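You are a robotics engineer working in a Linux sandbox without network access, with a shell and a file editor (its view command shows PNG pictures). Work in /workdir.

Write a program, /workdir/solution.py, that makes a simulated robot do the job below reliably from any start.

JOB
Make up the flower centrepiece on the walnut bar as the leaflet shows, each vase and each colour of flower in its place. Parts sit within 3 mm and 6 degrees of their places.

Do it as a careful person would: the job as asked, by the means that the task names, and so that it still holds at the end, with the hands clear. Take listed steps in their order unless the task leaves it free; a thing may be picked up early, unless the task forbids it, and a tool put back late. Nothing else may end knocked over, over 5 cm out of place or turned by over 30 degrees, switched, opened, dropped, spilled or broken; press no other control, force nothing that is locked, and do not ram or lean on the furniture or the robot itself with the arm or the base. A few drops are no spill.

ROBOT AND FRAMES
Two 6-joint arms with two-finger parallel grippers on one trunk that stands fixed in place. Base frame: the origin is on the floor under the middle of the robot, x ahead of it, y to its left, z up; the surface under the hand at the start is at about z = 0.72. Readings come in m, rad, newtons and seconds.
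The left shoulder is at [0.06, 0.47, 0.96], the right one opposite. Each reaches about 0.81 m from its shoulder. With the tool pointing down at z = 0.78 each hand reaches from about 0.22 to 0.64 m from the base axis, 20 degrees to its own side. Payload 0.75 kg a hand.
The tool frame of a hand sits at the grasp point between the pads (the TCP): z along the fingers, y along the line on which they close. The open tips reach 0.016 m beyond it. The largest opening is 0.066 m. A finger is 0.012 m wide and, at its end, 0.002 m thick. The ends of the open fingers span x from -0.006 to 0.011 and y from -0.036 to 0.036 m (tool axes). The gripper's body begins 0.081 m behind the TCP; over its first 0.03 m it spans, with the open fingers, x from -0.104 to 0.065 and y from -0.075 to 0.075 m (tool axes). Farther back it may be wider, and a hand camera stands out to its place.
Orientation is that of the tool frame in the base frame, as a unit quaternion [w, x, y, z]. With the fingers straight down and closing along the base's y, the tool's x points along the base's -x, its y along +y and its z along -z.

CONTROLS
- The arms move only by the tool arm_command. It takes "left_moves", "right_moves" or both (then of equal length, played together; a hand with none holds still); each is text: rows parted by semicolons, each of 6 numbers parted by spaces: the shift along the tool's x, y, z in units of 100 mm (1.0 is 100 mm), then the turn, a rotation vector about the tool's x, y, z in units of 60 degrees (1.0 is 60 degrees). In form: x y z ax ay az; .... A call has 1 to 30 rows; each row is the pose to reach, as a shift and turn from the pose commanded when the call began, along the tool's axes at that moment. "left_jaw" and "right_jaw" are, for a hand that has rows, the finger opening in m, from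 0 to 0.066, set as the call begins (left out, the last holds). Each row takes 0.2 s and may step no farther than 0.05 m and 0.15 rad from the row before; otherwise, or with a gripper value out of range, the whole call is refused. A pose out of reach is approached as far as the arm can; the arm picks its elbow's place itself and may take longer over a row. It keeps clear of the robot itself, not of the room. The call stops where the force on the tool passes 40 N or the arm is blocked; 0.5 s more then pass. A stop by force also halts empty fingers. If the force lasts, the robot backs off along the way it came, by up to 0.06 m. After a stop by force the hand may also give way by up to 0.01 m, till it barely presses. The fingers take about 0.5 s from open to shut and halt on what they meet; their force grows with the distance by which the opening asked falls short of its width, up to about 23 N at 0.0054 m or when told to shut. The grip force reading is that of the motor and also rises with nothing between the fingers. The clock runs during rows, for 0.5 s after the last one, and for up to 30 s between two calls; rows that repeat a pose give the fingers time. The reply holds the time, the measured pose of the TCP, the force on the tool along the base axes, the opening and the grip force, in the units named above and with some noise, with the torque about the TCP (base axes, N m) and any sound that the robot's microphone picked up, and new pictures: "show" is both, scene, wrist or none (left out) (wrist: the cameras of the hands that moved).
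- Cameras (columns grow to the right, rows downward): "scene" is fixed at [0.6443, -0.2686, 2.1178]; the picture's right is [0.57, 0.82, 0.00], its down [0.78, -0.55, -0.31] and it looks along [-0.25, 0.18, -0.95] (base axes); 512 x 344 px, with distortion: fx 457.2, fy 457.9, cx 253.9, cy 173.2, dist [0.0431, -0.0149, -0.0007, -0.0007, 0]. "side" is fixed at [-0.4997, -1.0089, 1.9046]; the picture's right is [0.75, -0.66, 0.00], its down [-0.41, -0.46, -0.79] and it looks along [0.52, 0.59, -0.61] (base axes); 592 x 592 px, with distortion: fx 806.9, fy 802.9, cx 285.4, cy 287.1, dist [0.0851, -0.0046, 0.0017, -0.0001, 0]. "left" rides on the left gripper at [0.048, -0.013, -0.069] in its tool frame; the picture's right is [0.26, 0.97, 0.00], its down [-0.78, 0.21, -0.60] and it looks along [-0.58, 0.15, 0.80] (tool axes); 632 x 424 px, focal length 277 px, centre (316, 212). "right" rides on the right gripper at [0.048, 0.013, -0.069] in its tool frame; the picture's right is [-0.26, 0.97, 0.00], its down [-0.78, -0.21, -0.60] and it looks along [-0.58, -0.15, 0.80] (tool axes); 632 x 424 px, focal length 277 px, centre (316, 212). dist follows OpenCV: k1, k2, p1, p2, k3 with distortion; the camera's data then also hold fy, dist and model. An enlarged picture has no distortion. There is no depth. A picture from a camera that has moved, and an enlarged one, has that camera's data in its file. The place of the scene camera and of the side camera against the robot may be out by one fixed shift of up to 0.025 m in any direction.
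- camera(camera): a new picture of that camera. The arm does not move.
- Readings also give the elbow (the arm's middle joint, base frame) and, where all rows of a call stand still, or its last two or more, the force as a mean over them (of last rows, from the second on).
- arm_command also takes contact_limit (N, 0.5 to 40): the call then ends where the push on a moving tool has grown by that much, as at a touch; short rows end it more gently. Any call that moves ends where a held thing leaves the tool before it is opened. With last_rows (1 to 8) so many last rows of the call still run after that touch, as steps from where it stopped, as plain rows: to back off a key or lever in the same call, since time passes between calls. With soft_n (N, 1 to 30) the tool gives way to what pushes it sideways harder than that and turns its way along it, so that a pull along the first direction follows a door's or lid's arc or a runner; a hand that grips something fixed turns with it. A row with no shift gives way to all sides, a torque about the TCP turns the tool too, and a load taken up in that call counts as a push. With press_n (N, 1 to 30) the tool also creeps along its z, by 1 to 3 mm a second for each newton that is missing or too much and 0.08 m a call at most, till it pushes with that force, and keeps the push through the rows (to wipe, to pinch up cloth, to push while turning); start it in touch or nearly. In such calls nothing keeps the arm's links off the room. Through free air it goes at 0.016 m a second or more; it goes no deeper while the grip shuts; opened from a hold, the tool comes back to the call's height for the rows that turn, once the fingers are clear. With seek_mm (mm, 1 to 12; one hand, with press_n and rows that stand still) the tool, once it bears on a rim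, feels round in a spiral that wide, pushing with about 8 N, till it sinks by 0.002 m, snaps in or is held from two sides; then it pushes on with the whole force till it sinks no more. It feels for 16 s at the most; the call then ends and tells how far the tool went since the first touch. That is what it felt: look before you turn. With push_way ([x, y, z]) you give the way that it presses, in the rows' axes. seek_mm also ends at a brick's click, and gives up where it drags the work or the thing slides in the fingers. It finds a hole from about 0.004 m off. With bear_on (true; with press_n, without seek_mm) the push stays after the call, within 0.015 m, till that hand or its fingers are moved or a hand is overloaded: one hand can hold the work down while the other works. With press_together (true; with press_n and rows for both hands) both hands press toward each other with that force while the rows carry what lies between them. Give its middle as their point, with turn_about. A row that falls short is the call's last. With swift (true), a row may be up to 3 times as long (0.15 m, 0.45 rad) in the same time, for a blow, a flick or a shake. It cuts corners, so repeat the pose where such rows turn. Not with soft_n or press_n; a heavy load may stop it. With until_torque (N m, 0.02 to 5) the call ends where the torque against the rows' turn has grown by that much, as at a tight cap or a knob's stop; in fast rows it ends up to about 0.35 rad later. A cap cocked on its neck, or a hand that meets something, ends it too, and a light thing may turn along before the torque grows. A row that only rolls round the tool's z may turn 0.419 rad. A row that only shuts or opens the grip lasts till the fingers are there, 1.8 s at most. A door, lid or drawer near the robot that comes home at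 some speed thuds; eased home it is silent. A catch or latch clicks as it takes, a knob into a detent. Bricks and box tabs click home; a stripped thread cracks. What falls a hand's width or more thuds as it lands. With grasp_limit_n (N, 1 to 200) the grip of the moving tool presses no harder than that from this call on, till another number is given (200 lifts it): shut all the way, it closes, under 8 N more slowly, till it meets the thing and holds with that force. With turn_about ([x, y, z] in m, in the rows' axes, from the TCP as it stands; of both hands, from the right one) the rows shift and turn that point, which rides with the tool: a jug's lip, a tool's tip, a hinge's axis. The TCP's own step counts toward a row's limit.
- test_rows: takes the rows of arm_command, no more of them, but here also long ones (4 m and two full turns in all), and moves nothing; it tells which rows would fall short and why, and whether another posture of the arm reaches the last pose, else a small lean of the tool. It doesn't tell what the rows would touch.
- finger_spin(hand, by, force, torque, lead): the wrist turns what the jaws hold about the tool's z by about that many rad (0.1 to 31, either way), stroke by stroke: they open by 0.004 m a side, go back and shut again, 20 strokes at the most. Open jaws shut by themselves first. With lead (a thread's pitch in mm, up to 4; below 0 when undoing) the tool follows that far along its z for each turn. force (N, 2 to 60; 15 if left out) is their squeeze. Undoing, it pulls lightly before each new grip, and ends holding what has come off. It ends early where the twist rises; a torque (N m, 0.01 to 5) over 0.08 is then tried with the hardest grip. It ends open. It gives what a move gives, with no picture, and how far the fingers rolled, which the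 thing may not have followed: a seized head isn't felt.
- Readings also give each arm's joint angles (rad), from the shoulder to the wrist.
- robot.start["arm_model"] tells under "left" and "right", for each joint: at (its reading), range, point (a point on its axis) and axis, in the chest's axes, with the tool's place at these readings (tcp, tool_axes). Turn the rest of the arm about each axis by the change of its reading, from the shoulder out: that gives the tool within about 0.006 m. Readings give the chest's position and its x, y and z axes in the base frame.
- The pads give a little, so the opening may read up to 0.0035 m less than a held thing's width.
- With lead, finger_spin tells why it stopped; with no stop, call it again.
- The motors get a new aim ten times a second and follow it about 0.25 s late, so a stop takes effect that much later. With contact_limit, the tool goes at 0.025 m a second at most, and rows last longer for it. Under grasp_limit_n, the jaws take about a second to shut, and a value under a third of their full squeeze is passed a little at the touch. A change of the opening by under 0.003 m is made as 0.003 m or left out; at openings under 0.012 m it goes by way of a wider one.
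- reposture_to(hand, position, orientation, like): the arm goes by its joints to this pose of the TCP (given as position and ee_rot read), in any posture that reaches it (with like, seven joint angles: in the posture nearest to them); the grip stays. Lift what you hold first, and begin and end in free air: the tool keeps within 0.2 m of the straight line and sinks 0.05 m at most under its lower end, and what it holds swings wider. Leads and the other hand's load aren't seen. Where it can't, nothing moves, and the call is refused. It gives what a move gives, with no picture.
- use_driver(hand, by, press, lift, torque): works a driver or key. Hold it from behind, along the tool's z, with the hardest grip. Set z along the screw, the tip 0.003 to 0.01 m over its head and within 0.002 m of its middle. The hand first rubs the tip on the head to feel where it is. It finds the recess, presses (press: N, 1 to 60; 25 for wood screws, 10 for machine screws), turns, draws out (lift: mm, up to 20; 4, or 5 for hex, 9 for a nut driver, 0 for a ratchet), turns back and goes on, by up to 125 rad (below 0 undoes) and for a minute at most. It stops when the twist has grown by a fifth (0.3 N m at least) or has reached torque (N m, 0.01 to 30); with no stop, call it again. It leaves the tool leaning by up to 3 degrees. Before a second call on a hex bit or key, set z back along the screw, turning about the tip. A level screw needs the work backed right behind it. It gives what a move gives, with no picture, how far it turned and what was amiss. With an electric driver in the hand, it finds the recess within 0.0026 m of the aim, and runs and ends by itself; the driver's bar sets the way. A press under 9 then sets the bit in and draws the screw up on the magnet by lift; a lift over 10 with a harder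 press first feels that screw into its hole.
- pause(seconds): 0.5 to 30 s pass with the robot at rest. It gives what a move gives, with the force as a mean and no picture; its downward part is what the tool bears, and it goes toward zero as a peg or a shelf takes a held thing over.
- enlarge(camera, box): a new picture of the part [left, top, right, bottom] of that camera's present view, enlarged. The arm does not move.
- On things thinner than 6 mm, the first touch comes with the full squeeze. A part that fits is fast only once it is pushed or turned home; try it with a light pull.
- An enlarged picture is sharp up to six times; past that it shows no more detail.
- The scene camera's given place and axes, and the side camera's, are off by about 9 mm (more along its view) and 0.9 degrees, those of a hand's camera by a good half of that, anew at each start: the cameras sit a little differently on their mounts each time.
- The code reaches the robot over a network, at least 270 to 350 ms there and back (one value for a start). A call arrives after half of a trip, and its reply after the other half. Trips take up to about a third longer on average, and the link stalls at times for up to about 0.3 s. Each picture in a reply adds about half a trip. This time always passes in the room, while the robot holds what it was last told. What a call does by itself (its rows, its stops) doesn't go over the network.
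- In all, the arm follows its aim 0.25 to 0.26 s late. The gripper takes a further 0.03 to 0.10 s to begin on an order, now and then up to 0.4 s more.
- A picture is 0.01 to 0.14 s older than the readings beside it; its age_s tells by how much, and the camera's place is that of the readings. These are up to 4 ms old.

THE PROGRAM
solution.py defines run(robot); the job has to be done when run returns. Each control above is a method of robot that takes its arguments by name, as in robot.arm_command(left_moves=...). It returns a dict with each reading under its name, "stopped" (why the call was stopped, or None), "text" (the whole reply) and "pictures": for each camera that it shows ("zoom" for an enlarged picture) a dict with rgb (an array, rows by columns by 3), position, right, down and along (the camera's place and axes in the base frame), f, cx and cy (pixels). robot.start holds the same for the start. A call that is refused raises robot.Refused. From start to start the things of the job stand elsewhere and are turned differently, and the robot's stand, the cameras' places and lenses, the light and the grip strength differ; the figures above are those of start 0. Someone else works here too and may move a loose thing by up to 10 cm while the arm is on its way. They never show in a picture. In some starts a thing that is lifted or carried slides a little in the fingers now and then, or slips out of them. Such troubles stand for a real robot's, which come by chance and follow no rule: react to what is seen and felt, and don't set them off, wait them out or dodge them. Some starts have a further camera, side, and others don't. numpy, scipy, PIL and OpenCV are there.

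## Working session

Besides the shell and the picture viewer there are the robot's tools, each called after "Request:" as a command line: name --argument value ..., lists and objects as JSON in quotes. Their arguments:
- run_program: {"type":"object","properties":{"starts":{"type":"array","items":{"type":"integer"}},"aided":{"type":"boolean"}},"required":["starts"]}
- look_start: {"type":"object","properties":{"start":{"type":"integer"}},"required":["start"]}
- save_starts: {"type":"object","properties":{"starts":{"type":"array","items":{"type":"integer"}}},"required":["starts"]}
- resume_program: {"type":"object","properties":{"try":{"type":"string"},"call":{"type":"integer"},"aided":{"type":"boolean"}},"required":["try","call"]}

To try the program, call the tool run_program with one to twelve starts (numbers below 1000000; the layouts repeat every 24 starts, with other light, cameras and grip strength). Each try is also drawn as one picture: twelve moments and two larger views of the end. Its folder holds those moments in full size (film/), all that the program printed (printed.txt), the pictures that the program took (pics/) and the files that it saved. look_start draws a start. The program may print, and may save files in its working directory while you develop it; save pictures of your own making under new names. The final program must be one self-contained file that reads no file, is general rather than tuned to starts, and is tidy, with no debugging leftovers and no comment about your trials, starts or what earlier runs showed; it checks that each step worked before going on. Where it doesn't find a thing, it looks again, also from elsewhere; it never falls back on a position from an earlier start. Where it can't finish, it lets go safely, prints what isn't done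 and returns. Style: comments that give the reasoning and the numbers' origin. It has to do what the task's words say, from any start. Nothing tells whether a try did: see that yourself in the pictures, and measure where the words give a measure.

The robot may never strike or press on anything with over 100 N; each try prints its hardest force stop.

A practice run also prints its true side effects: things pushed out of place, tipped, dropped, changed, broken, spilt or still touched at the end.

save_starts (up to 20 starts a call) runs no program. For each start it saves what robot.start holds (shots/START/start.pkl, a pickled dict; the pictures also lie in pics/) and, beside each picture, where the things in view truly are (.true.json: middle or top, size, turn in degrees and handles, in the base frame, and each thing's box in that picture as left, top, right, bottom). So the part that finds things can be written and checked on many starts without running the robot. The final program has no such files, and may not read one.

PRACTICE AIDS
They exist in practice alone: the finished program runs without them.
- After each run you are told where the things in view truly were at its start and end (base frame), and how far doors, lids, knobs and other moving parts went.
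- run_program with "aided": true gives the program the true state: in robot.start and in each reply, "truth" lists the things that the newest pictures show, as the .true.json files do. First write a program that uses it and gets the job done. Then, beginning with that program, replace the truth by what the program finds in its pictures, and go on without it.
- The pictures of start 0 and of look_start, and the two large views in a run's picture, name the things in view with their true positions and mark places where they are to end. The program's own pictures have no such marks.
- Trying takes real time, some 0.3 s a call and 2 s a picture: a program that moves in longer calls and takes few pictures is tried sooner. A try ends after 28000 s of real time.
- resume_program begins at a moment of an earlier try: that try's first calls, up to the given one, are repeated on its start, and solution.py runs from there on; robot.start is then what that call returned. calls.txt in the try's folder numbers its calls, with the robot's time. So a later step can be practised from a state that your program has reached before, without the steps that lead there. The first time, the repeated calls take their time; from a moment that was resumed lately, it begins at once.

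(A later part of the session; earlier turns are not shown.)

```bash
cd /workdir && cat src/g_survey.py src/h_plan.py | grep -v '#DBG$'
```

```text
# ------------------------------------------------------------------------- the view from above

def workplace(bar, step):
    """The xs and ys of the table round the bar: as far as the arms reach, and a margin."""
    return bar.top[0] + np.arange(-0.37, 0.33, step), bar.top[1] + np.arange(-0.62, 0.62, step)


class SceneCamera:
    """The fixed camera over the table, with the correction of its given pose."""

    def __init__(self, robot):
        self.robot = robot
        self.correction = np.zeros(6)

    def look(self, point=None, size=None):
        if point is None:
            self.whole = View(self.robot.camera(camera="scene")["pictures"]["scene"])
            return self.whole.nudged(self.correction)
        box = self.whole.nudged(self.correction).box_around(point, size)
        return View(self.robot.enlarge(camera="scene", box=box)["pictures"]["zoom"]).nudged(self.correction)

    def calibrate(self, bar):
        """Find the camera's pose from the bar, whose place the hands have measured."""
        seen = spot_bar(self.look(), bar.filled) or bar
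        view = self.look(seen.top, 0.34)
        sight = Sight(lambda x: (view.nudged(x), bar), range(6))
        shift = np.r_[bar.top - seen.top, 0, 0, 0]
        x, _ = fit([sight], firm([0.02] * 3 + [0.012] * 3), (12, 8, 6, 4, 3, 2, 2), shift)
        agreed, shown = sight.agreement(x)
        if agreed < 0.55 * shown:
            raise Setback("the bar is not where the hands saw it")
        self.correction = np.r_[self.correction[:3] + x[:3],
                                to_rotvec(from_rotvec(x[3:]) @ from_rotvec(self.correction[3:]))]

    def overview(self, bar, around=None):
        """Enlarged pictures joined into one that looks straight down, a millimetre to the pixel.

        It is sharp round the given points, or else all over.
        """
        whole = self.look()
        xs, ys = workplace(bar, 0.001)
        coarse, open_ = whole.plan(xs, ys, TABLE)
        joined = coarse.copy()
        cells = grid(xs[::20], ys[::20], [TABLE])
        wanted = open_[::20, ::20].ravel() & (np.sum(((cells - bar.top)[:, :2] / [0.29, 0.56]) ** 4, 1) < 1)
        if around is not None:
            wanted &= norm(cells[:, None] - [on_level(whole, point, TABLE) for point in around]).min(1) < 0.04
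        pixels = whole.project(cells)
        for _ in range(9):
            if wanted.sum() < (25 if around is None else 3):
                break
            box = whole.box_around(cells[len(cells) // 2], 0.42)
            half = (np.array(box[2:]) - box[:2]) / 2 - 3
            covers = np.all(abs(pixels[wanted] - pixels[::3, None]) < half, -1)
            # Cover the outermost cells first, so that no slivers are left over.
            weight = 1 + 50 * np.sum((cells[wanted] - cells[wanted].mean(0)) ** 2, -1)
            tile, inside = self.look(cells[::3][(covers @ weight).argmax()], 0.42).plan(xs, ys, TABLE)
            gain = coarse[inside].mean(0) / tile[inside].mean(0)  # each picture has its own exposure
            joined[inside] = tile[inside] * gain
            wanted &= ~inside[::20, ::20].ravel()
        f = (whole.eye[2] - TABLE) / 0.001
        corner = (whole.eye[:2] - [xs[0], ys[0]]) / 0.001 + 0.5
        return View({"rgb": joined, "position": whole.eye, "right": [0, 1, 0], "down": [1, 0, 0],
                     "along": [0, 0, -1], "f": f, "cx": corner[1], "cy": corner[0]})


def colours(view, local=True):
    """Lightness, greenness and blueness of each pixel as logarithms, less those of the table: of
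    all of it, or of that round about, as its sheen changes from place to place."""
    r, g, b = np.moveaxis(np.log(view.smooth + 8), -1, 0)
    image = np.dstack([g, g - r, b - r])
    some = image[::4, ::4].reshape(-1, 3)
    wood = (some[:, 2] < -0.25) & (some[:, 1] < 0) & (some[:, 0] > np.median(some[:, 0]) - 0.3)
    image -= np.median(some[wood] if wood.any() else some, 0)
    small, sheen = image[::4, ::4], np.zeros(3, np.float32)
    for most in (0.6, 0.3) * local:
        wood = np.all(abs(small - sheen) < [most + 0.1, 0.2, most], -1).astype(np.float32)
        weight = cv2.GaussianBlur(wood, (0, 0), 9)[..., None] + 0.02
        sheen = cv2.GaussianBlur(small * wood[..., None], (0, 0), 9) / weight
    return image - cv2.resize(sheen, image.shape[1::-1]) if local else image


def is_green(image):
    return (image[..., 1] > 0.6) & (image[..., 2] < 0.9 * image[..., 1])


def round_things(view, xs, ys, z, radii):
    """Where the picture has rings of these radii on the level z: (score, centre), best first."""
    picture, inside = view.plan(xs, ys, z, np.log(view.smooth + 20))
    gx, gy = (cv2.Sobel(picture, cv2.CV_32F, *order) / 8 for order in ((0, 1), (1, 0)))
    size = np.sum(gx ** 2 + gy ** 2, -1) + 0.02 ** 2
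    # Doubling the edges' angle makes it the same for light on dark and for dark on light.
    doubled = np.sum(gx ** 2 - gy ** 2, -1) / size, np.sum(2 * gx * gy, -1) / size
    x, y = np.mgrid[-27:28, -27:28] * (xs[1] - xs[0])
    band = sum(np.exp(-0.5 * ((np.hypot(x, y) - r) / 0.0006) ** 2) / r for r in radii)
    angle = 2 * np.arctan2(y, x)
    score = sum(cv2.filter2D(image * inside, -1, band * wave / band.sum())
                for image, wave in zip(doubled, (np.cos(angle), np.sin(angle))))
    peaks = np.argwhere((score == cv2.dilate(score, np.ones((15, 15)))) & (score > 0.3))
    return sorted(((score[i, j], np.array([xs[i], ys[j], z])) for i, j in peaks), key=lambda p: -p[0])


def colour_round(view, image, centre, radii, percentile=50):
    points = np.vstack([centre + r * ring(24) for r in radii])
    return np.percentile(sample(image, view.project(points)), percentile, 0)


def on_level(view, point, z):
    """The point on the level z that lies behind or before this one in the picture."""
    return view.eye + (point - view.eye) * (z - view.eye[2]) / (point[2] - view.eye[2])


def spot_parts(view, bar, block, leaflet, known, missed=()):
    """The upright parts besides the known ones, by the rings on their tops and by their colours.
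    What a hand has twice missed at a place is not taken to stand there.

    The limits lie midway between what the parts and what all else show in such pictures.
    """
    xs, ys = workplace(bar, 0.001)
    image = colours(view)
    found = []
    for score, centre in round_things(view, xs, ys, TABLE + 0.09, (0.009, 0.0128)):
        low, high = colour_round(view, image, centre, np.arange(0.002, 0.013, 0.002), [10, 90])
        if score > 0.7 and high[0] - low[0] > 0.5 and high[0] > -0.25 and high[2] > 0.25:
            # Glare may whiten the rim, so the side that faces the camera is asked for its colour too.
            side = centre + 0.011 * unit((view.eye - centre) * [1, 1, 0]) - np.outer(np.arange(0.015, 0.05, 0.005), UP)
            teal = np.clip(2 * (max(high[1], np.median(sample(image, view.project(side))[:, 1])) - 0.37), -0.5, 0.5)
            found += [(score + 0.5 + teal, "short", None, centre), (score + 0.5 - teal, "tall", None, centre)]
    for score, centre in round_things(view, xs, ys, BLOCK_FLOOR + 0.132, (HEART_RADIUS + 0.0005,)):
        heart, petals = (colour_round(view, image, centre, r) for r in ([0.003], [0.011, 0.014]))
        colour = "red" if petals[1] < -0.6 else "white" if petals[2] > -0.35 else "yellow"
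        in_block = block and block.distance(centre - 0.11 * UP) < 0.005
        if score > 0.48 and heart[2] < -0.4 and -0.3 < heart[1] < 0.7 and heart[0] > -0.8 and in_block:
            found.append((score + 1, "flower", colour, centre))
    # A cup's inner ring passes for a tealight and the other way round, but with a lower score.
    for kind in ("cup", "tealight"):
        radius, height = SHAPES[kind][:2]
        for score, centre in round_things(view, xs, ys, TABLE + height, (radius - 0.0002,)):
            light, green, _ = colour_round(view, image, centre, [0.006, 0.012])
            if score > 0.7 and abs(green) < 0.5 and (light > 0 or kind == "cup"):
                found.append((score, kind, None, centre))
    parts = list(known)
    for score, kind, colour, centre in sorted(found, key=lambda f: -f[0]):
        floor = BLOCK_FLOOR if kind == "flower" else TABLE
        height = SHAPES[kind][1]
        part = Part(kind, on_level(view, centre, floor + height) - height * UP, colour=colour)
        part.sunk = BLOCK_TOP - BLOCK_FLOOR if kind == "flower" else 0.0
        apart = all(norm(on_level(view, other.top, centre[2]) - centre) > 0.018 for other in parts)
        refuted = sum(other.kind == kind and norm(other.top - part.top) < 0.008 for other in missed) > 1
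        wanted = (kind, colour) in missing(parts)
        if wanted and apart and not refuted and on_open_table(part.foot, bar, leaflet, part.radius - 0.005):
            parts.append(part)
    return parts[len(known):]


def on_open_table(points, bar, leaflet, margin):
    """Whether points lie clear of the bar and of the leaflet, whose drawings show parts too."""
    clear = bar.distance(points * [1, 1, 0] + (TABLE + 0.015) * UP) > margin
    if leaflet:  # its lower edge is 0.078 before the middle of its box
        along = (points - leaflet.middle) @ leaflet.axes[:, 1]
        behind = (points - leaflet.middle) @ np.cross(leaflet.axes[:, 1], UP) + 0.078
        clear &= (abs(along) > leaflet.half[1]) | (behind < -margin)
    return clear


def coloured_like(view, kind, colour):
    """The pixels that have the colour of such a part."""
    light, green, blue = np.moveaxis(colours(view), -1, 0)
    if colour == "red":
        return green < -0.8
    if kind == "short":
        return (green > 0.35) & (blue > np.maximum(0.7, 0.9 * green))
    if kind == "cup" or colour == "yellow":
        return (blue < -0.5) & (abs(green) < 0.4) & (light > -0.4)
    return (blue > 0.25) & (abs(green) < 0.35) & (light > -0.5)


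def colour_shares(views, part):
    """For each colour that a part can have, how much of it (of a flower, the head) has it, in the
    picture that shows this best."""
    points, choices = (part_points(part) + part.middle) / 2, [None]
    if part.kind == "flower":
        points = part.foot + PETALS * part.axis + 0.013 * ring(24) @ frame_about(part.axis).T
        choices = ["red", "yellow", "white"]
    return {colour: max(sample(coloured_like(view, part.kind, colour).astype(np.float32), view.project(points)).mean()
                        for view in views) for colour in choices}


def turned_up(view, before, bar):
    """The pixels of a view from above that show something other than table or block, and did not before."""
    now, then = colours(view), before.plan(*workplace(bar, 0.001), TABLE, colours(before))[0]
    weights = np.array([0.6, 2.0, 1.0], np.float32)  # shadows change the lightness, and little else
    changed = (norm(cv2.GaussianBlur(now - then, (0, 0), 2.0) * weights) > 0.27) & (norm(now * weights) > 0.25)
    return changed & ~is_green(now)


def spot_strays(view, patches, part, bar, things):
    """The patches of a picture that none of the known things explains, as points just over the
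    table, those first that are nearest to a part in size."""
    patches = patches.astype(np.uint8)
    for thing in things:  # a flower may lie on its block, whose green can pass for a short vase's teal
        if isinstance(thing, Part) or isinstance(thing, Box) and (thing.middle[2] > BLOCK_TOP or part.kind != "flower"):
            points = part_points(thing) if isinstance(thing, Part) else thing.corners()
            hull = cv2.convexHull(np.clip(view.project(points), -5000, 5000).astype(np.int32))
            cv2.fillConvexPoly(patches, hull, 0)
            cv2.polylines(patches, [hull], True, 0, 7)
    patches = cv2.morphologyEx(patches, cv2.MORPH_CLOSE, np.ones((7, 7)))
    patches = cv2.morphologyEx(patches, cv2.MORPH_OPEN, np.ones((5, 5)))
    size = 0.001 if part.kind == "flower" else 2 * part.radius * max(part.height, part.radius)
    found = []
    for stats, pixel in list(zip(*cv2.connectedComponentsWithStats(patches)[2:]))[1:]:
        point = on_level(view, view.eye + view.axes @ np.r_[(pixel - view.centre) / view.focal, 1], TABLE + 0.015)
        misfit = abs(np.log(stats[cv2.CC_STAT_AREA] / view.scale(point) ** 2 / size))
        if misfit < 1.8 and 0.22 < point[0] < bar.top[0] + 0.25 and abs(point[1] - bar.top[1]) < 0.58:
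            found.append((misfit, point))
    return [point for _, point in sorted(found, key=lambda f: f[0])]


def spot_block(view, bar):
    """The green block that holds the flowers, as a box round all that is green."""
    xs, ys = workplace(bar, 0.002)
    picture, inside = view.plan(xs, ys, BLOCK_TOP, colours(view, local=False))
    green = cv2.morphologyEx((is_green(picture) & inside).astype(np.uint8), cv2.MORPH_OPEN, np.ones((4, 4)))
    green = cv2.morphologyEx(green, cv2.MORPH_CLOSE, np.ones((21, 21)))
    count, labels, stats, _ = cv2.connectedComponentsWithStats(green)
    if count < 2 or stats[1:, cv2.CC_STAT_AREA].max() < 1500:
        return None
    cells = np.argwhere(labels == 1 + stats[1:, cv2.CC_STAT_AREA].argmax())
    middle, size, angle = cv2.minAreaRect(cells.astype(np.float32))
    return Box([xs[0] + 0.002 * middle[0], ys[0] + 0.002 * middle[1], (TABLE + BLOCK_TOP) / 2],
               turn(2, np.radians(angle)), [0.001 * size[0], 0.001 * size[1], (BLOCK_TOP - TABLE) / 2])


def spot_leaflet(view, bar):
    """The leaflet behind the bar, by its lower edge: 0.505 wide, 0.205 high, leaning by 31 degrees."""
    xs, ys = bar.top[0] + np.arange(-0.1, 0.33, 0.002), workplace(bar, 0.002)[1]
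    picture, _ = view.plan(xs, ys, TABLE, colours(view, local=False))
    paper = ((picture[..., 2] > 0.15) & (abs(picture[..., 1]) < 0.4)).astype(np.float32)
    step = np.roll(paper, -2, 0) - np.maximum(np.roll(paper, 2, 0), np.roll(paper, 8, 0))
    best = (0.4, None)
    for yaw in np.radians(np.arange(-30, 30.1, 0.5)):
        kernel = np.zeros((255, 255), np.float32)
        edge = 127 + np.arange(-126, 127)[:, None] * turn(2, yaw)[:2, 1]
        np.add.at(kernel, tuple(np.round(edge).astype(int).T), 1 / len(edge))
        # Of two edges that are as good, the nearer one is the leaflet and the other the sill.
        score = cv2.filter2D(step, -1, kernel, borderType=cv2.BORDER_CONSTANT) - 0.001 * np.arange(len(xs))[:, None]
        row, column = np.unravel_index(score.argmax(), score.shape)
        if score.max() > best[0]:
            axes = turn(2, yaw) @ turn(1, np.radians(31))
            middle = [xs[row], ys[column], TABLE] + axes @ [0.03, 0, 0.1025]
            best = (score.max(), Box(middle, axes, [0.03, 0.258, 0.105]))
    return best[1]


# ------------------------------------------------------------------------------------ planning

SOCKET_DEPTH = 0.018  # for vases and cups alike
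RECESS_DEPTH = 0.0075  # of a cup, for its tealight
BORE_DEPTH = 0.0625  # of a vase, for its flower
# How deep each kind is lowered into its hole before it is let go; the rest it slides by itself.
LOWERED = {"tall": 0.014, "short": 0.014, "cup": 0.011, "tealight": 0.004, "flower": BORE_DEPTH}
# A leaning part dips into its hole by radius x lean, about 1.5 mm, and the rim then centres it.
LEAN = {"tall": 0.11, "short": 0.11, "cup": 0.075, "tealight": 0.07, "flower": 0.0}
# A stem has a round end and 5 mm of play in its vase, so a flower always comes to lean on the rim:
# by 3 degrees if its foot is 1.7 mm toward that side, by 9 if that has slid to the other wall, as
# it does after any knock.  So it is let go leaning a little, just short of the floor and the rim.
STEM_PLAY, FLOWER_LEAN, STEM_AT_RIM = 0.0047, 0.03, 0.0035
BACK_OFF = 0.055  # the fingers come and go along their own axis from this far

# For each kind, the ways to hold it: the height over its foot, its thickness there, how far that
# point lies beyond the TCP (low parts are taken with the very tips), and the pitches of the hand in
# degrees (at the last one the camera nearly touches).  A tealight is held so high that the tips'
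# lowest corners stay over the cup's rim.  A flower is held by its stem, under the stiff leaves that
# begin at 0.080, or by its head, but not from high above, where that hides the stem from the camera.
GRASPS = {"tall": [(0.088, 0.026, 0.004, (0, 15, 30, 45, 55, 65, 75)), (0.068, 0.026, 0.004, (30, 45, 55, 65, 75))],
          "short": [(0.062, 0.026, 0.006, (0, 15, 30, 45, 55, 65, 72)), (0.066, 0.026, 0.010, (56, 62, 68, 74))],
          "cup": [(0.028, 0.046, 0.009, (0, 15, 30, 40, 48, 56))],
          "tealight": [(0.0142, 0.038, 0.010, (0,)), (0.0156, 0.038, 0.010, (15,)),
                       (0.0166, 0.038, 0.010, (30, 40, 50))],
          "flower": [(0.073, 0.004, 0.009, (56, 65, 73)), (0.055, 0.004, 0.006, (50, 62, 74)),
                     (0.126, 0.040, 0.008, (30, 40, 50)), (0.126, 0.040, 0.009, (62, 72, 80))]}
# A fallen part may also be taken in any other way that leaves its top free for the other hand.
# Below zero the hand is rolled over; at 180 it comes at the foot.
ANY_PITCH = (50, 70, 90, 110, 130, 155, 180, -50, -70, -90, -110, -130)
FIRST_GRIPS = {"tall": [(0.025, 0.026, 0.008), (0.050, 0.026, 0.008)],
               "short": [(0.012, 0.026, 0.008), (0.030, 0.026, 0.008)],
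               "cup": [(0.008, 0.046, 0.009)], "tealight": [(0.004, 0.038, 0.010)],
               "flower": [(0.025, 0.004, 0.011), (0.055, 0.004, 0.010), (0.126, 0.040, 0.007)]}
HEADINGS = np.radians(np.arange(-180, 180, 4))


class Limb:
    """An upper arm or forearm, as a rod that is thick enough to take in its motors."""

    def __init__(self, start, end):
        self.start, self.way = start, end - start

    def distance(self, points):
        share = np.clip((points - self.start) @ self.way / (self.way @ self.way), 0, 1)
        return norm(points - self.start - share[..., None] * self.way) - 0.045


def arm_solids(arm, q=None, width=None):
    """An arm as the other one has to avoid it; the margin is for what the boxes leave out."""
    q = arm.q if q is None else q
    elbow, wrist, _, _ = links(q)
    return [Hand(*arm.pose(q), arm.width if width is None else width, 0.012),
            Limb(arm.shoulder, arm.shoulder + elbow), Limb(arm.shoulder + elbow, arm.shoulder + wrist)]


def part_points(part):
    """Points over a part's surface."""
    across = frame_about(part.axis)
    rings = [(part.radius, h) for h in np.linspace(0, part.height, int(part.height / 0.015) + 2)]
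    if part.kind == "flower":
        rings += [(HEAD_RADIUS, part.height), (HEAD_RADIUS, part.height - HEAD_HEIGHT)]
    return np.vstack([part.foot + h * part.axis + r * ring(12) @ across.T for r, h in rings])


def clearance(arm, postures, width, solids, load=None, floor=TABLE):
    """The least gap in each posture between the solids or the table and the hand, the forearm and
    a load (points in tool axes).  The gripper's body is known less well than its tips."""
    points = hand_points(width)
    doubt, tips = 0.03 * norm(points), np.flatnonzero(points[:, 2] > 0)
    if load is not None:
        points, doubt = np.vstack([points, load]), np.r_[doubt, np.zeros(len(load))]
    elbow, wrist, tcp, axes = links(postures)
    share = np.linspace(0, 1, 7)[:, None]
    points = arm.shoulder + np.concatenate([tcp[:, None] + points @ np.swapaxes(axes, 1, 2),
                                            wrist[:, None] + share * (elbow - wrist)[:, None]], 1)
    doubt = np.r_[doubt, np.full(7, 0.05)]
    points[:, tips, 2] += 0.004  # it does no harm if the tips brush what is under them
    gap = (points[..., 2] - floor - doubt).min(1)
    for solid in solids:
        # The whole gripper lies within 0.17 of a point 0.11 behind the TCP.
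        near = solid.distance(arm.shoulder + tcp - 0.11 * axes[..., 2]) < 0.24 + 0.2 * isinstance(solid, (Hand, Limb))
        if near.any():
            gap[near] = np.minimum(gap[near], (solid.distance(points[near]) - doubt).min(1))
    return gap


class Grasp:
    """How an arm holds a part; the heading is free at each end, as all parts are round."""

    def __init__(self, arm, kind, height, thickness, beyond, pitch):
        self.arm, self.height, self.thickness, self.pitch = arm, height, thickness, pitch
        self.name = (arm.side, height, pitch)
        self.axis = UP @ tool_axes(0, np.radians(pitch))  # the part's axis and foot in tool axes
        self.pads = np.array([FINGER_MIDDLE, 0, beyond])  # the point between the pads that holds it
        self.foot = self.pads - height * self.axis
        self.worth = 1 - 0.0017 * abs(pitch) - 20 * (beyond - 0.004)  # steep and deep grips are firmest
        self.by_stem = thickness < 0.01
        self.opening = thickness + (0.020 if self.by_stem else 0.014)
        # Fingers that leave a tealight must not come to grip the cup under it.
        self.release = thickness + (0.015 if self.by_stem or kind == "tealight" else 0.008)

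    def pose(self, foot, heading, axis=UP):
        """The hand's pose that puts the part there, with the fingers toward the heading."""
        axes = frame_about(self.axis).T
        axes = frame_about(axis) @ turn(2, heading + np.pi / 2 - np.arctan2(axes[1, 1], axes[0, 1])) @ axes
        return foot - axes @ self.foot, axes

    def solids(self, part, heading):
        """The arm as it will be when it has left the part there, and when it has backed off."""
        tcp, axes = self.pose(part.foot, heading, part.axis)
        return [solid for back in (0, BACK_OFF)
                for solid in arm_solids(self.arm, self.arm.solve(tcp - back * axes[:, 2], axes), self.release)]

    def room(self, part):
        """How well the arm reaches the part with its best heading, whatever may be in the way."""
        return self.arm.room(self.arm.solve(*self.pose(part.foot, HEADINGS, part.axis))).max()

    def merits(self, part, width, solids, lean=0.0, facing=None):
        """The merit of each heading for taking or leaving the part where it is; below 0 for no way.

        The hand must be clear at the part, backed off from it, and with the part raised out of
        its hole; with a lean, also while the part leans outward by that much over the hole.
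        Headings along facing, or against it, are preferred.
        """
        arm = self.arm
        tcp, axes = self.pose(part.foot, HEADINGS, part.axis)
        back, rise = -BACK_OFF * axes[..., 2], part.way_out()
        stages = [(tcp + shift, axes) for shift in (0, 0.4 * back, back, rise / 2, rise)]
        if lean:
            leaning = unit(UP + lean * unit((part.foot - arm.shoulder) * [1, 1, 0]))
            stages += [self.pose(part.foot + shift, HEADINGS, leaning) for shift in (rise / 3, rise)]
        q = np.array([arm.solve(*stage) for stage in stages])
        room = np.where(abs(q - q[0]).max((0, 2)) < 1.0, arm.room(q).min(0), -1)
        gap = np.where(room > 0, 1.0, -1.0)
        # The way up from the backed-off place matters under the heads of flowers.
        upward = [arm.solve(tcp + back + height * UP, axes) for height in (0.025, 0.05)]
        for stage, postures in enumerate(list(q) + upward):
            open_ = gap > 0
            if open_.any():
                shut = 3 <= stage < len(q)
                gap[open_] = np.minimum(gap[open_], clearance(arm, postures[open_], self.thickness if shut else width,
                                                              solids + [part] * (self.by_stem and not shut)))
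        merit = np.minimum(gap / 0.007, 1.0) - 0.1 + 0.2 * np.minimum(gap / 0.02, 1.0)
        ease = (0.5 + 0.5 * np.minimum(room / 0.35, 1)) * (1 - 0.03 * abs(q[0, :, 5]))
        if facing is not None:
            ease *= 1 - 0.5 * np.sin(HEADINGS - facing) ** 2
        return np.where(merit > 0, merit * ease, -1)


def best_heading(merits):
    return merits.max(), HEADINGS[merits.argmax()]


def grasps_for(arms, kind, fallen=False):
    ways = GRASPS[kind] + [(*grip, ANY_PITCH) for grip in FIRST_GRIPS[kind] if fallen]
    return [Grasp(arm, kind, *grip, pitch) for arm in arms for *grip, pitches in ways for pitch in pitches]
```

```bash
cd /workdir && cat src/i_table.py | grep -v '#DBG$'
```

```text
# ------------------------------------------------------------------- moving about and measuring

# The share of a part's outline that agreed, the part as measured, and the doubt left of its tilt.
Measured = collections.namedtuple("Measured", "share part doubt")


def better(*measurements):
    return max(measurements, key=lambda measured: measured.share)


class Workplace:
    """What is known of the table, and the ways of moving over it and of looking at it."""

    def __init__(self, robot):
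        self.robot = robot
        self.arms = [Arm(robot, "left"), Arm(robot, "right")]
        self.camera = SceneCamera(robot)
        self.bar = self.block = self.leaflet = None
        self.parts = []
        self.missed = []  # parts that a hand did not find where the scene camera had seen them
        self.setbacks, self.chance = 0, np.random.default_rng(0)
        # The platform that the arms stand on, with the 0.02 that the robot keeps from it.
        self.bounds = [Box([-0.1, 0, 0.79], np.eye(3), [0.3, 0.62, 0.065])]

    def other(self, arm):
        return self.arms[1 - self.arms.index(arm)]

    def things(self, *without):
        for arm in self.arms:
            if arm.held:
                arm.carried()
        names = [getattr(thing, "name", thing) for thing in without]
        return [t for t in [self.bar, self.block, self.leaflet] + self.parts + self.bounds
                if t and getattr(t, "name", t) not in names]

    def seat(self, kind, index):
        """A part of that kind as it will stand at that socket."""
        floor = self.bar.socket(index) - SOCKET_DEPTH * UP
        depth, under = {"tealight": (RECESS_DEPTH, "cup"),
                        "flower": (BORE_DEPTH, "tall" if index % 2 else "short")}.get(kind, (SOCKET_DEPTH, None))
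        part = Part(kind, floor + (SHAPES[under][1] - depth if under else 0) * UP)
        part.sunk, part.place = depth, index
        if kind == "flower":  # tall ones lean back and short ones forward, which leaves room for the fingers
            part.axis = unit(UP + (1 if index % 2 else -1) * FLOWER_LEAN * self.bar.axes[:, 1])
        return part

    def set_bar(self, bar):
        """Note a new place of the bar, and of all that rides on it."""
        placed = [part for part in self.parts if part.place is not None]
        for part in placed:
            part.foot = part.foot + bar.socket(part.place) - self.bar.socket(part.place)
        self.bar, bar.filled = bar, tuple(part.place for part in placed)

    def park(self, *arms):
        for arm in arms:
            if abs(arm.q - arm.parked()).max() > 0.1:
                self.travel(arm, arm.parked())
            if not arm.aim_known:
                arm.settle_at(arm.parked())

    def way(self, arm, goal, width):
        """Up, across and down again, no higher than it takes to pass everything by 0.015.

        Returns the postures and by how much the worst of them is clearer than it has to be.
        """
        solids, other = self.things(arm.held), arm_solids(self.other(arm))
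        load = part_points(arm.held.at(arm.grasp.foot, arm.grasp.axis)) if arm.held else None
        ends = clearance(arm, np.array([arm.q, goal]), width, solids, load)
        best = (-np.inf, None)
        for height in np.arange(0.78, 1.18, 0.03):
            up, down = arm.raised(arm.q, height), arm.raised(goal, height)[::-1]
            across = arm.swing(up[-1], down[0], count=int(abs(up[-1] - down[0]).max() / 0.1) + 4)
            path = np.clip(np.vstack([up, across, down]), *(JOINT_ENDS + arm.calibration[:6]))
            wanted = np.r_[np.full(len(up), min(ends[0] - 0.002, 0.004)), np.full(len(across), 0.015),
                           np.full(len(down), min(ends[1] - 0.002, 0.006))]
            apart = clearance(arm, path, width, other, load, floor=0.0)
            spare = min((clearance(arm, path, width, solids, load) - wanted).min(),
                        apart.min() - min(apart[0] - 0.001, 0.008), (arm.room(path).min() + 0.14) / 5)
            if abs(np.diff(path, axis=0)).max() < 0.9 and spare > best[0]:
                best = (spare, list(path[1:]) + [goal])
            if best[0] >= 0:
                break
        return best

    def travel(self, arm, goal, jaw=None):
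        """Go to a posture; the other arm is sent home first if it is in the way and has nothing."""
        width = arm.width if jaw is None else max(jaw, arm.width)
        spare, path = self.way(arm, goal, width)
        other = self.other(arm)
        if spare < 0 and not other.held and abs(other.q - other.parked()).max() > 0.1:
            room, out_of_the_way = self.way(other, other.parked(), other.width)
            if room > max(spare, -0.008):
                other.follow(out_of_the_way)
                spare, path = self.way(arm, goal, width)
        if spare < -0.008:
            raise Setback("no clear way for the %s arm" % arm.side)
        arm.follow(path, jaw=jaw)

    def watch(self, arm, targets, bearing, slope, coming=()):
        """Bring this arm's camera to where it sees the target points, if it can be along that
        bearing (or against it) and looking down by that slope.  It also keeps clear of the solids
        that are coming.  After setbacks, chance has a say, so that it looks from elsewhere."""
        solids = self.things() + arm_solids(self.other(arm))
        middle = targets.mean(0)
        bearings, slopes, distance, short = grid(np.radians(np.arange(-110, 111, 10)), np.radians([20, 28, 36, 46, 56]),
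                                                 [0.17, 0.21, 0.26, 0.33, 0.42], np.radians([10, 22])).T
        bearings = bearings + bearing_of(middle - arm.shoulder)
        ray = np.stack([np.cos(bearings) * np.cos(slopes), np.sin(bearings) * np.cos(slopes), -np.sin(slopes)], 1)
        # The camera looks 36 degrees ahead of the fingers; the target is to lie short of its axis.
        axes = tool_axes(bearings, np.radians(90 - 36) - slopes + short)
        q = arm.solve(middle - distance[:, None] * ray - axes @ CAMERA_IN_TOOL, axes)
        eye, ahead = camera_ahead(arm, q)
        outside = np.mean(angle_between(targets - eye[:, None], ahead[:, None]) > 0.72, 1)
        merit = (abs(np.cos(bearings - bearing)) - 1.5 * distance - abs(slopes - slope) + np.minimum(arm.room(q), 0.2)
                 - 0.04 * abs(q - arm.q).max(1) - 2 * outside)
        merit += 0.07 * min(self.setbacks, 3) * self.chance.normal(size=len(q))
        good = []
        for i in np.argsort(-merit):
            if len(good) > 5 and merit[i] < sorted(good)[-6][0]:
                break
            if arm.room(q[i]) > 0.03 and clearance(arm, q[i:i + 1], JAW_MAX, solids + list(coming))[0] > 0.02:
                hidden = shadow(eye[i], solids + [Hand(*arm.pose(q[i]), JAW_MAX, boxes=[])], -0.001)(targets)
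                good.append((merit[i] - 2 * hidden.mean(), i))
        for _, i in sorted(good, reverse=True)[:12]:
            spare, path = self.way(arm, q[i], JAW_MAX)
            if spare > -0.003:
                arm.follow(path, jaw=JAW_MAX)
                return arm.look()
        raise Setback("the %s hand finds no place to look from" % arm.side)

    def hidden_from(self, view, thing):
        """A test for the points of a thing that others cover in this picture."""
        hands = [solid for arm in self.arms for solid in arm_solids(arm)]
        if view.arm:
            hands = [Hand(*view.arm.pose(view.joints + view.arm.calibration[:6]), view.width, boxes=[]),
                     Hand(*self.other(view.arm).pose(), self.other(view.arm).width)]
        return shadow(view.eye, self.things(thing) + hands, 0.001)

    def ranking(self, views, groups, shifts, possible=None, coarse=0.0):
        """Groups of parts, each at its best shift, those first that lie best along the edges.

        The groups hold the same parts in different poses; what covers them is taken from the first,
        unless the search is coarse, by steps of that length.  possible(part, shifts) may rule some out.
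        """
        scores = np.zeros((len(groups), len(shifts)))
        for view in views:
            blur = max(0.0006, 0.9 * coarse - 0.001) * view.scale(groups[0][0].middle)  # so that no step skips an edge
            directions = edge_directions(view, max(1.0, blur))
            keeps = [coarse > 0 or ~self.hidden_from(view, part)(part.outline(view.eye).points) for part in groups[0]]
            for row, group in zip(scores, groups):
                for part, keep in zip(group, keeps):
                    row += edge_scores(view, directions, part.outline(view.eye), keep, shifts, 0.2 * (coarse > 0))
        if possible:
            scores[~np.array([possible(group[0], shifts) for group in groups])] = -np.inf
        for i in np.argsort(-scores.max(1), kind="stable"):
            yield [part.at(part.foot + shifts[scores[i].argmax()], part.axis) for part in groups[i]]

    def search(self, *how):
        return next(self.ranking(*how))

    def search_tips(self, views, part, height, most, shifts, possible=None):
        """The best of a part's poses when it is tipped by up to most about that height, and shifted."""
        step = 0.0022 / max(height, part.height - height, part.radius)
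        steps = step * np.arange(-int(most / step), int(most / step) + 1)
        tips = sorted((tip for tip in grid(steps, steps) if norm(tip) <= most), key=norm)
        return self.search(views, [[part.tipped(tip, height)] for tip in tips], shifts, possible)[0]

    def bar_models(self, parts):
        """The bar and the vases and cups among the parts that sit in it, each with a function that
        gives it for a shift of the bar."""
        bar = self.bar
        return [(bar, bar.moved)] + [
            (part, lambda x, p=part: p.at(p.foot + bar.moved(x).socket(p.place) - bar.socket(p.place), p.axis))
            for part in parts if part.seated and part.mouth]

    def align(self, views, socket, but):
        """Fit the bar's place and the cameras' poses to the bar and to the vases and cups near a
        socket, but for one part.  Returns the views as corrected."""
        bar = self.bar
        models = self.bar_models(part for part in self.parts
                                 if part is not but and norm((part.foot - bar.socket(socket))[:2]) < 0.06)
        owns = 3 + np.arange(6 * len(views)).reshape(-1, 6)
        sights = [Sight(lambda x, v=view, k=own, m=model: (v.nudged(x[k]), m(x[:3])), [0, 1, 2, *own],
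                        self.hidden_from(view, thing)) for thing, model in models for view, own in zip(views, owns)]
        prior = block_diag(firm([0.0012, 0.0012, 0.003]), *[view.firmness for view in views])
        agreed, shown, x, information = fit_near_or_far(sights, prior)
        if shown > 60 and agreed < 0.4 * shown:
            raise Setback("the bar is not where it was")
        self.set_bar(bar.moved(x[:3]))
        views = [view.nudged(x[own]) for view, own in zip(views, owns)]
        for view, own in zip(views, owns):  # the edges' own bias of about 0.2 mm remains
            covariance = np.linalg.inv(information[np.ix_(own, own)]) + np.diag([2e-4 ** 2] * 3 + [0] * 3)
            view.firmness = np.linalg.inv(covariance)
        return views

    def measure(self, part, views, spread, reaches=NEAR):
        """Fit a part to pictures; spread is that of its shift and tip."""
        owns = 5 + np.arange(6 * len(views)).reshape(-1, 6)
        sights = [Sight(lambda x, v=view, k=own: (v.nudged(x[k]), part.moved(x[:5])), [0, 1, 2, 3, 4, *own],
                        self.hidden_from(view, part)) for view, own in zip(views, owns)]
        x, information = fit(sights, block_diag(firm(spread), *[view.firmness for view in views]), reaches)
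        agreed, shown = np.transpose([sight.agreement(x) for sight in sights])
        # A pose that suits one picture only is wrong, however much of the part that one shows.
        share = min(agreed.sum() / max(shown.sum(), 30), np.min((agreed + 6) / (shown + 6)) + 0.1)
        doubt = np.sqrt(np.linalg.eigvalsh(np.linalg.inv(information)[3:5, 3:5])[-1])
        return Measured(share, part.moved(x[:5]), doubt)
```

```bash
cd /workdir && sed -i 's/\btrials\b/pixels/g; s/\btrial\b/guess/g' src/d_things.py && diff src_034/d_things.py src/d_things.py; cp src/d_things.py src_034/ && python3 build.py final && python3 ex/lint.py && md5sum solution.py && free -m
```

```text
105,106c105,106
<         trial = view.nudged(np.r_[0, 0, rise, 0, 0, roll])
<         a, b = trial.project(light) + shifts, trial.project(dark) + shifts
---
>         guess = view.nudged(np.r_[0, 0, rise, 0, 0, roll])
>         a, b = guess.project(light) + shifts, guess.project(dark) + shifts
110c110
<             best = (score.max(), trial.project(dark) + shifts[score.argmax()])
---
>             best = (score.max(), guess.project(dark) + shifts[score.argmax()])
113,114c113,114
<         trials = [view.nudged(x + d).project(dark[keep]).ravel() for d in np.vstack([np.zeros(6), 1e-5 * np.eye(6)])]
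<         slope = (np.array(trials[1:]) - trials[0]).T / 1e-5
---
>         pixels = [view.nudged(x + d).project(dark[keep]).ravel() for d in np.vstack([np.zeros(6), 1e-5 * np.eye(6)])]
>         slope = (np.array(pixels[1:]) - pixels[0]).T / 1e-5
116c116
<         x += np.linalg.solve(slope.T @ slope + hold, slope.T @ (best[1][keep].ravel() - trials[0]) - hold @ x)
---
>         x += np.linalg.solve(slope.T @ slope + hold, slope.T @ (best[1][keep].ravel() - pixels[0]) - hold @ x)
2683 lines
unused local ranking row 1616
unused local ranking row 1618
undefined set()
no docstring: []
long []
blank runs []
38adf362a6ac79ea34f5014a5ce74e06  solution.py
               total        used        free      shared  buff/cache   available
Mem:            3984         424        2033          13        1806        3560
Swap:              0           0           0
```

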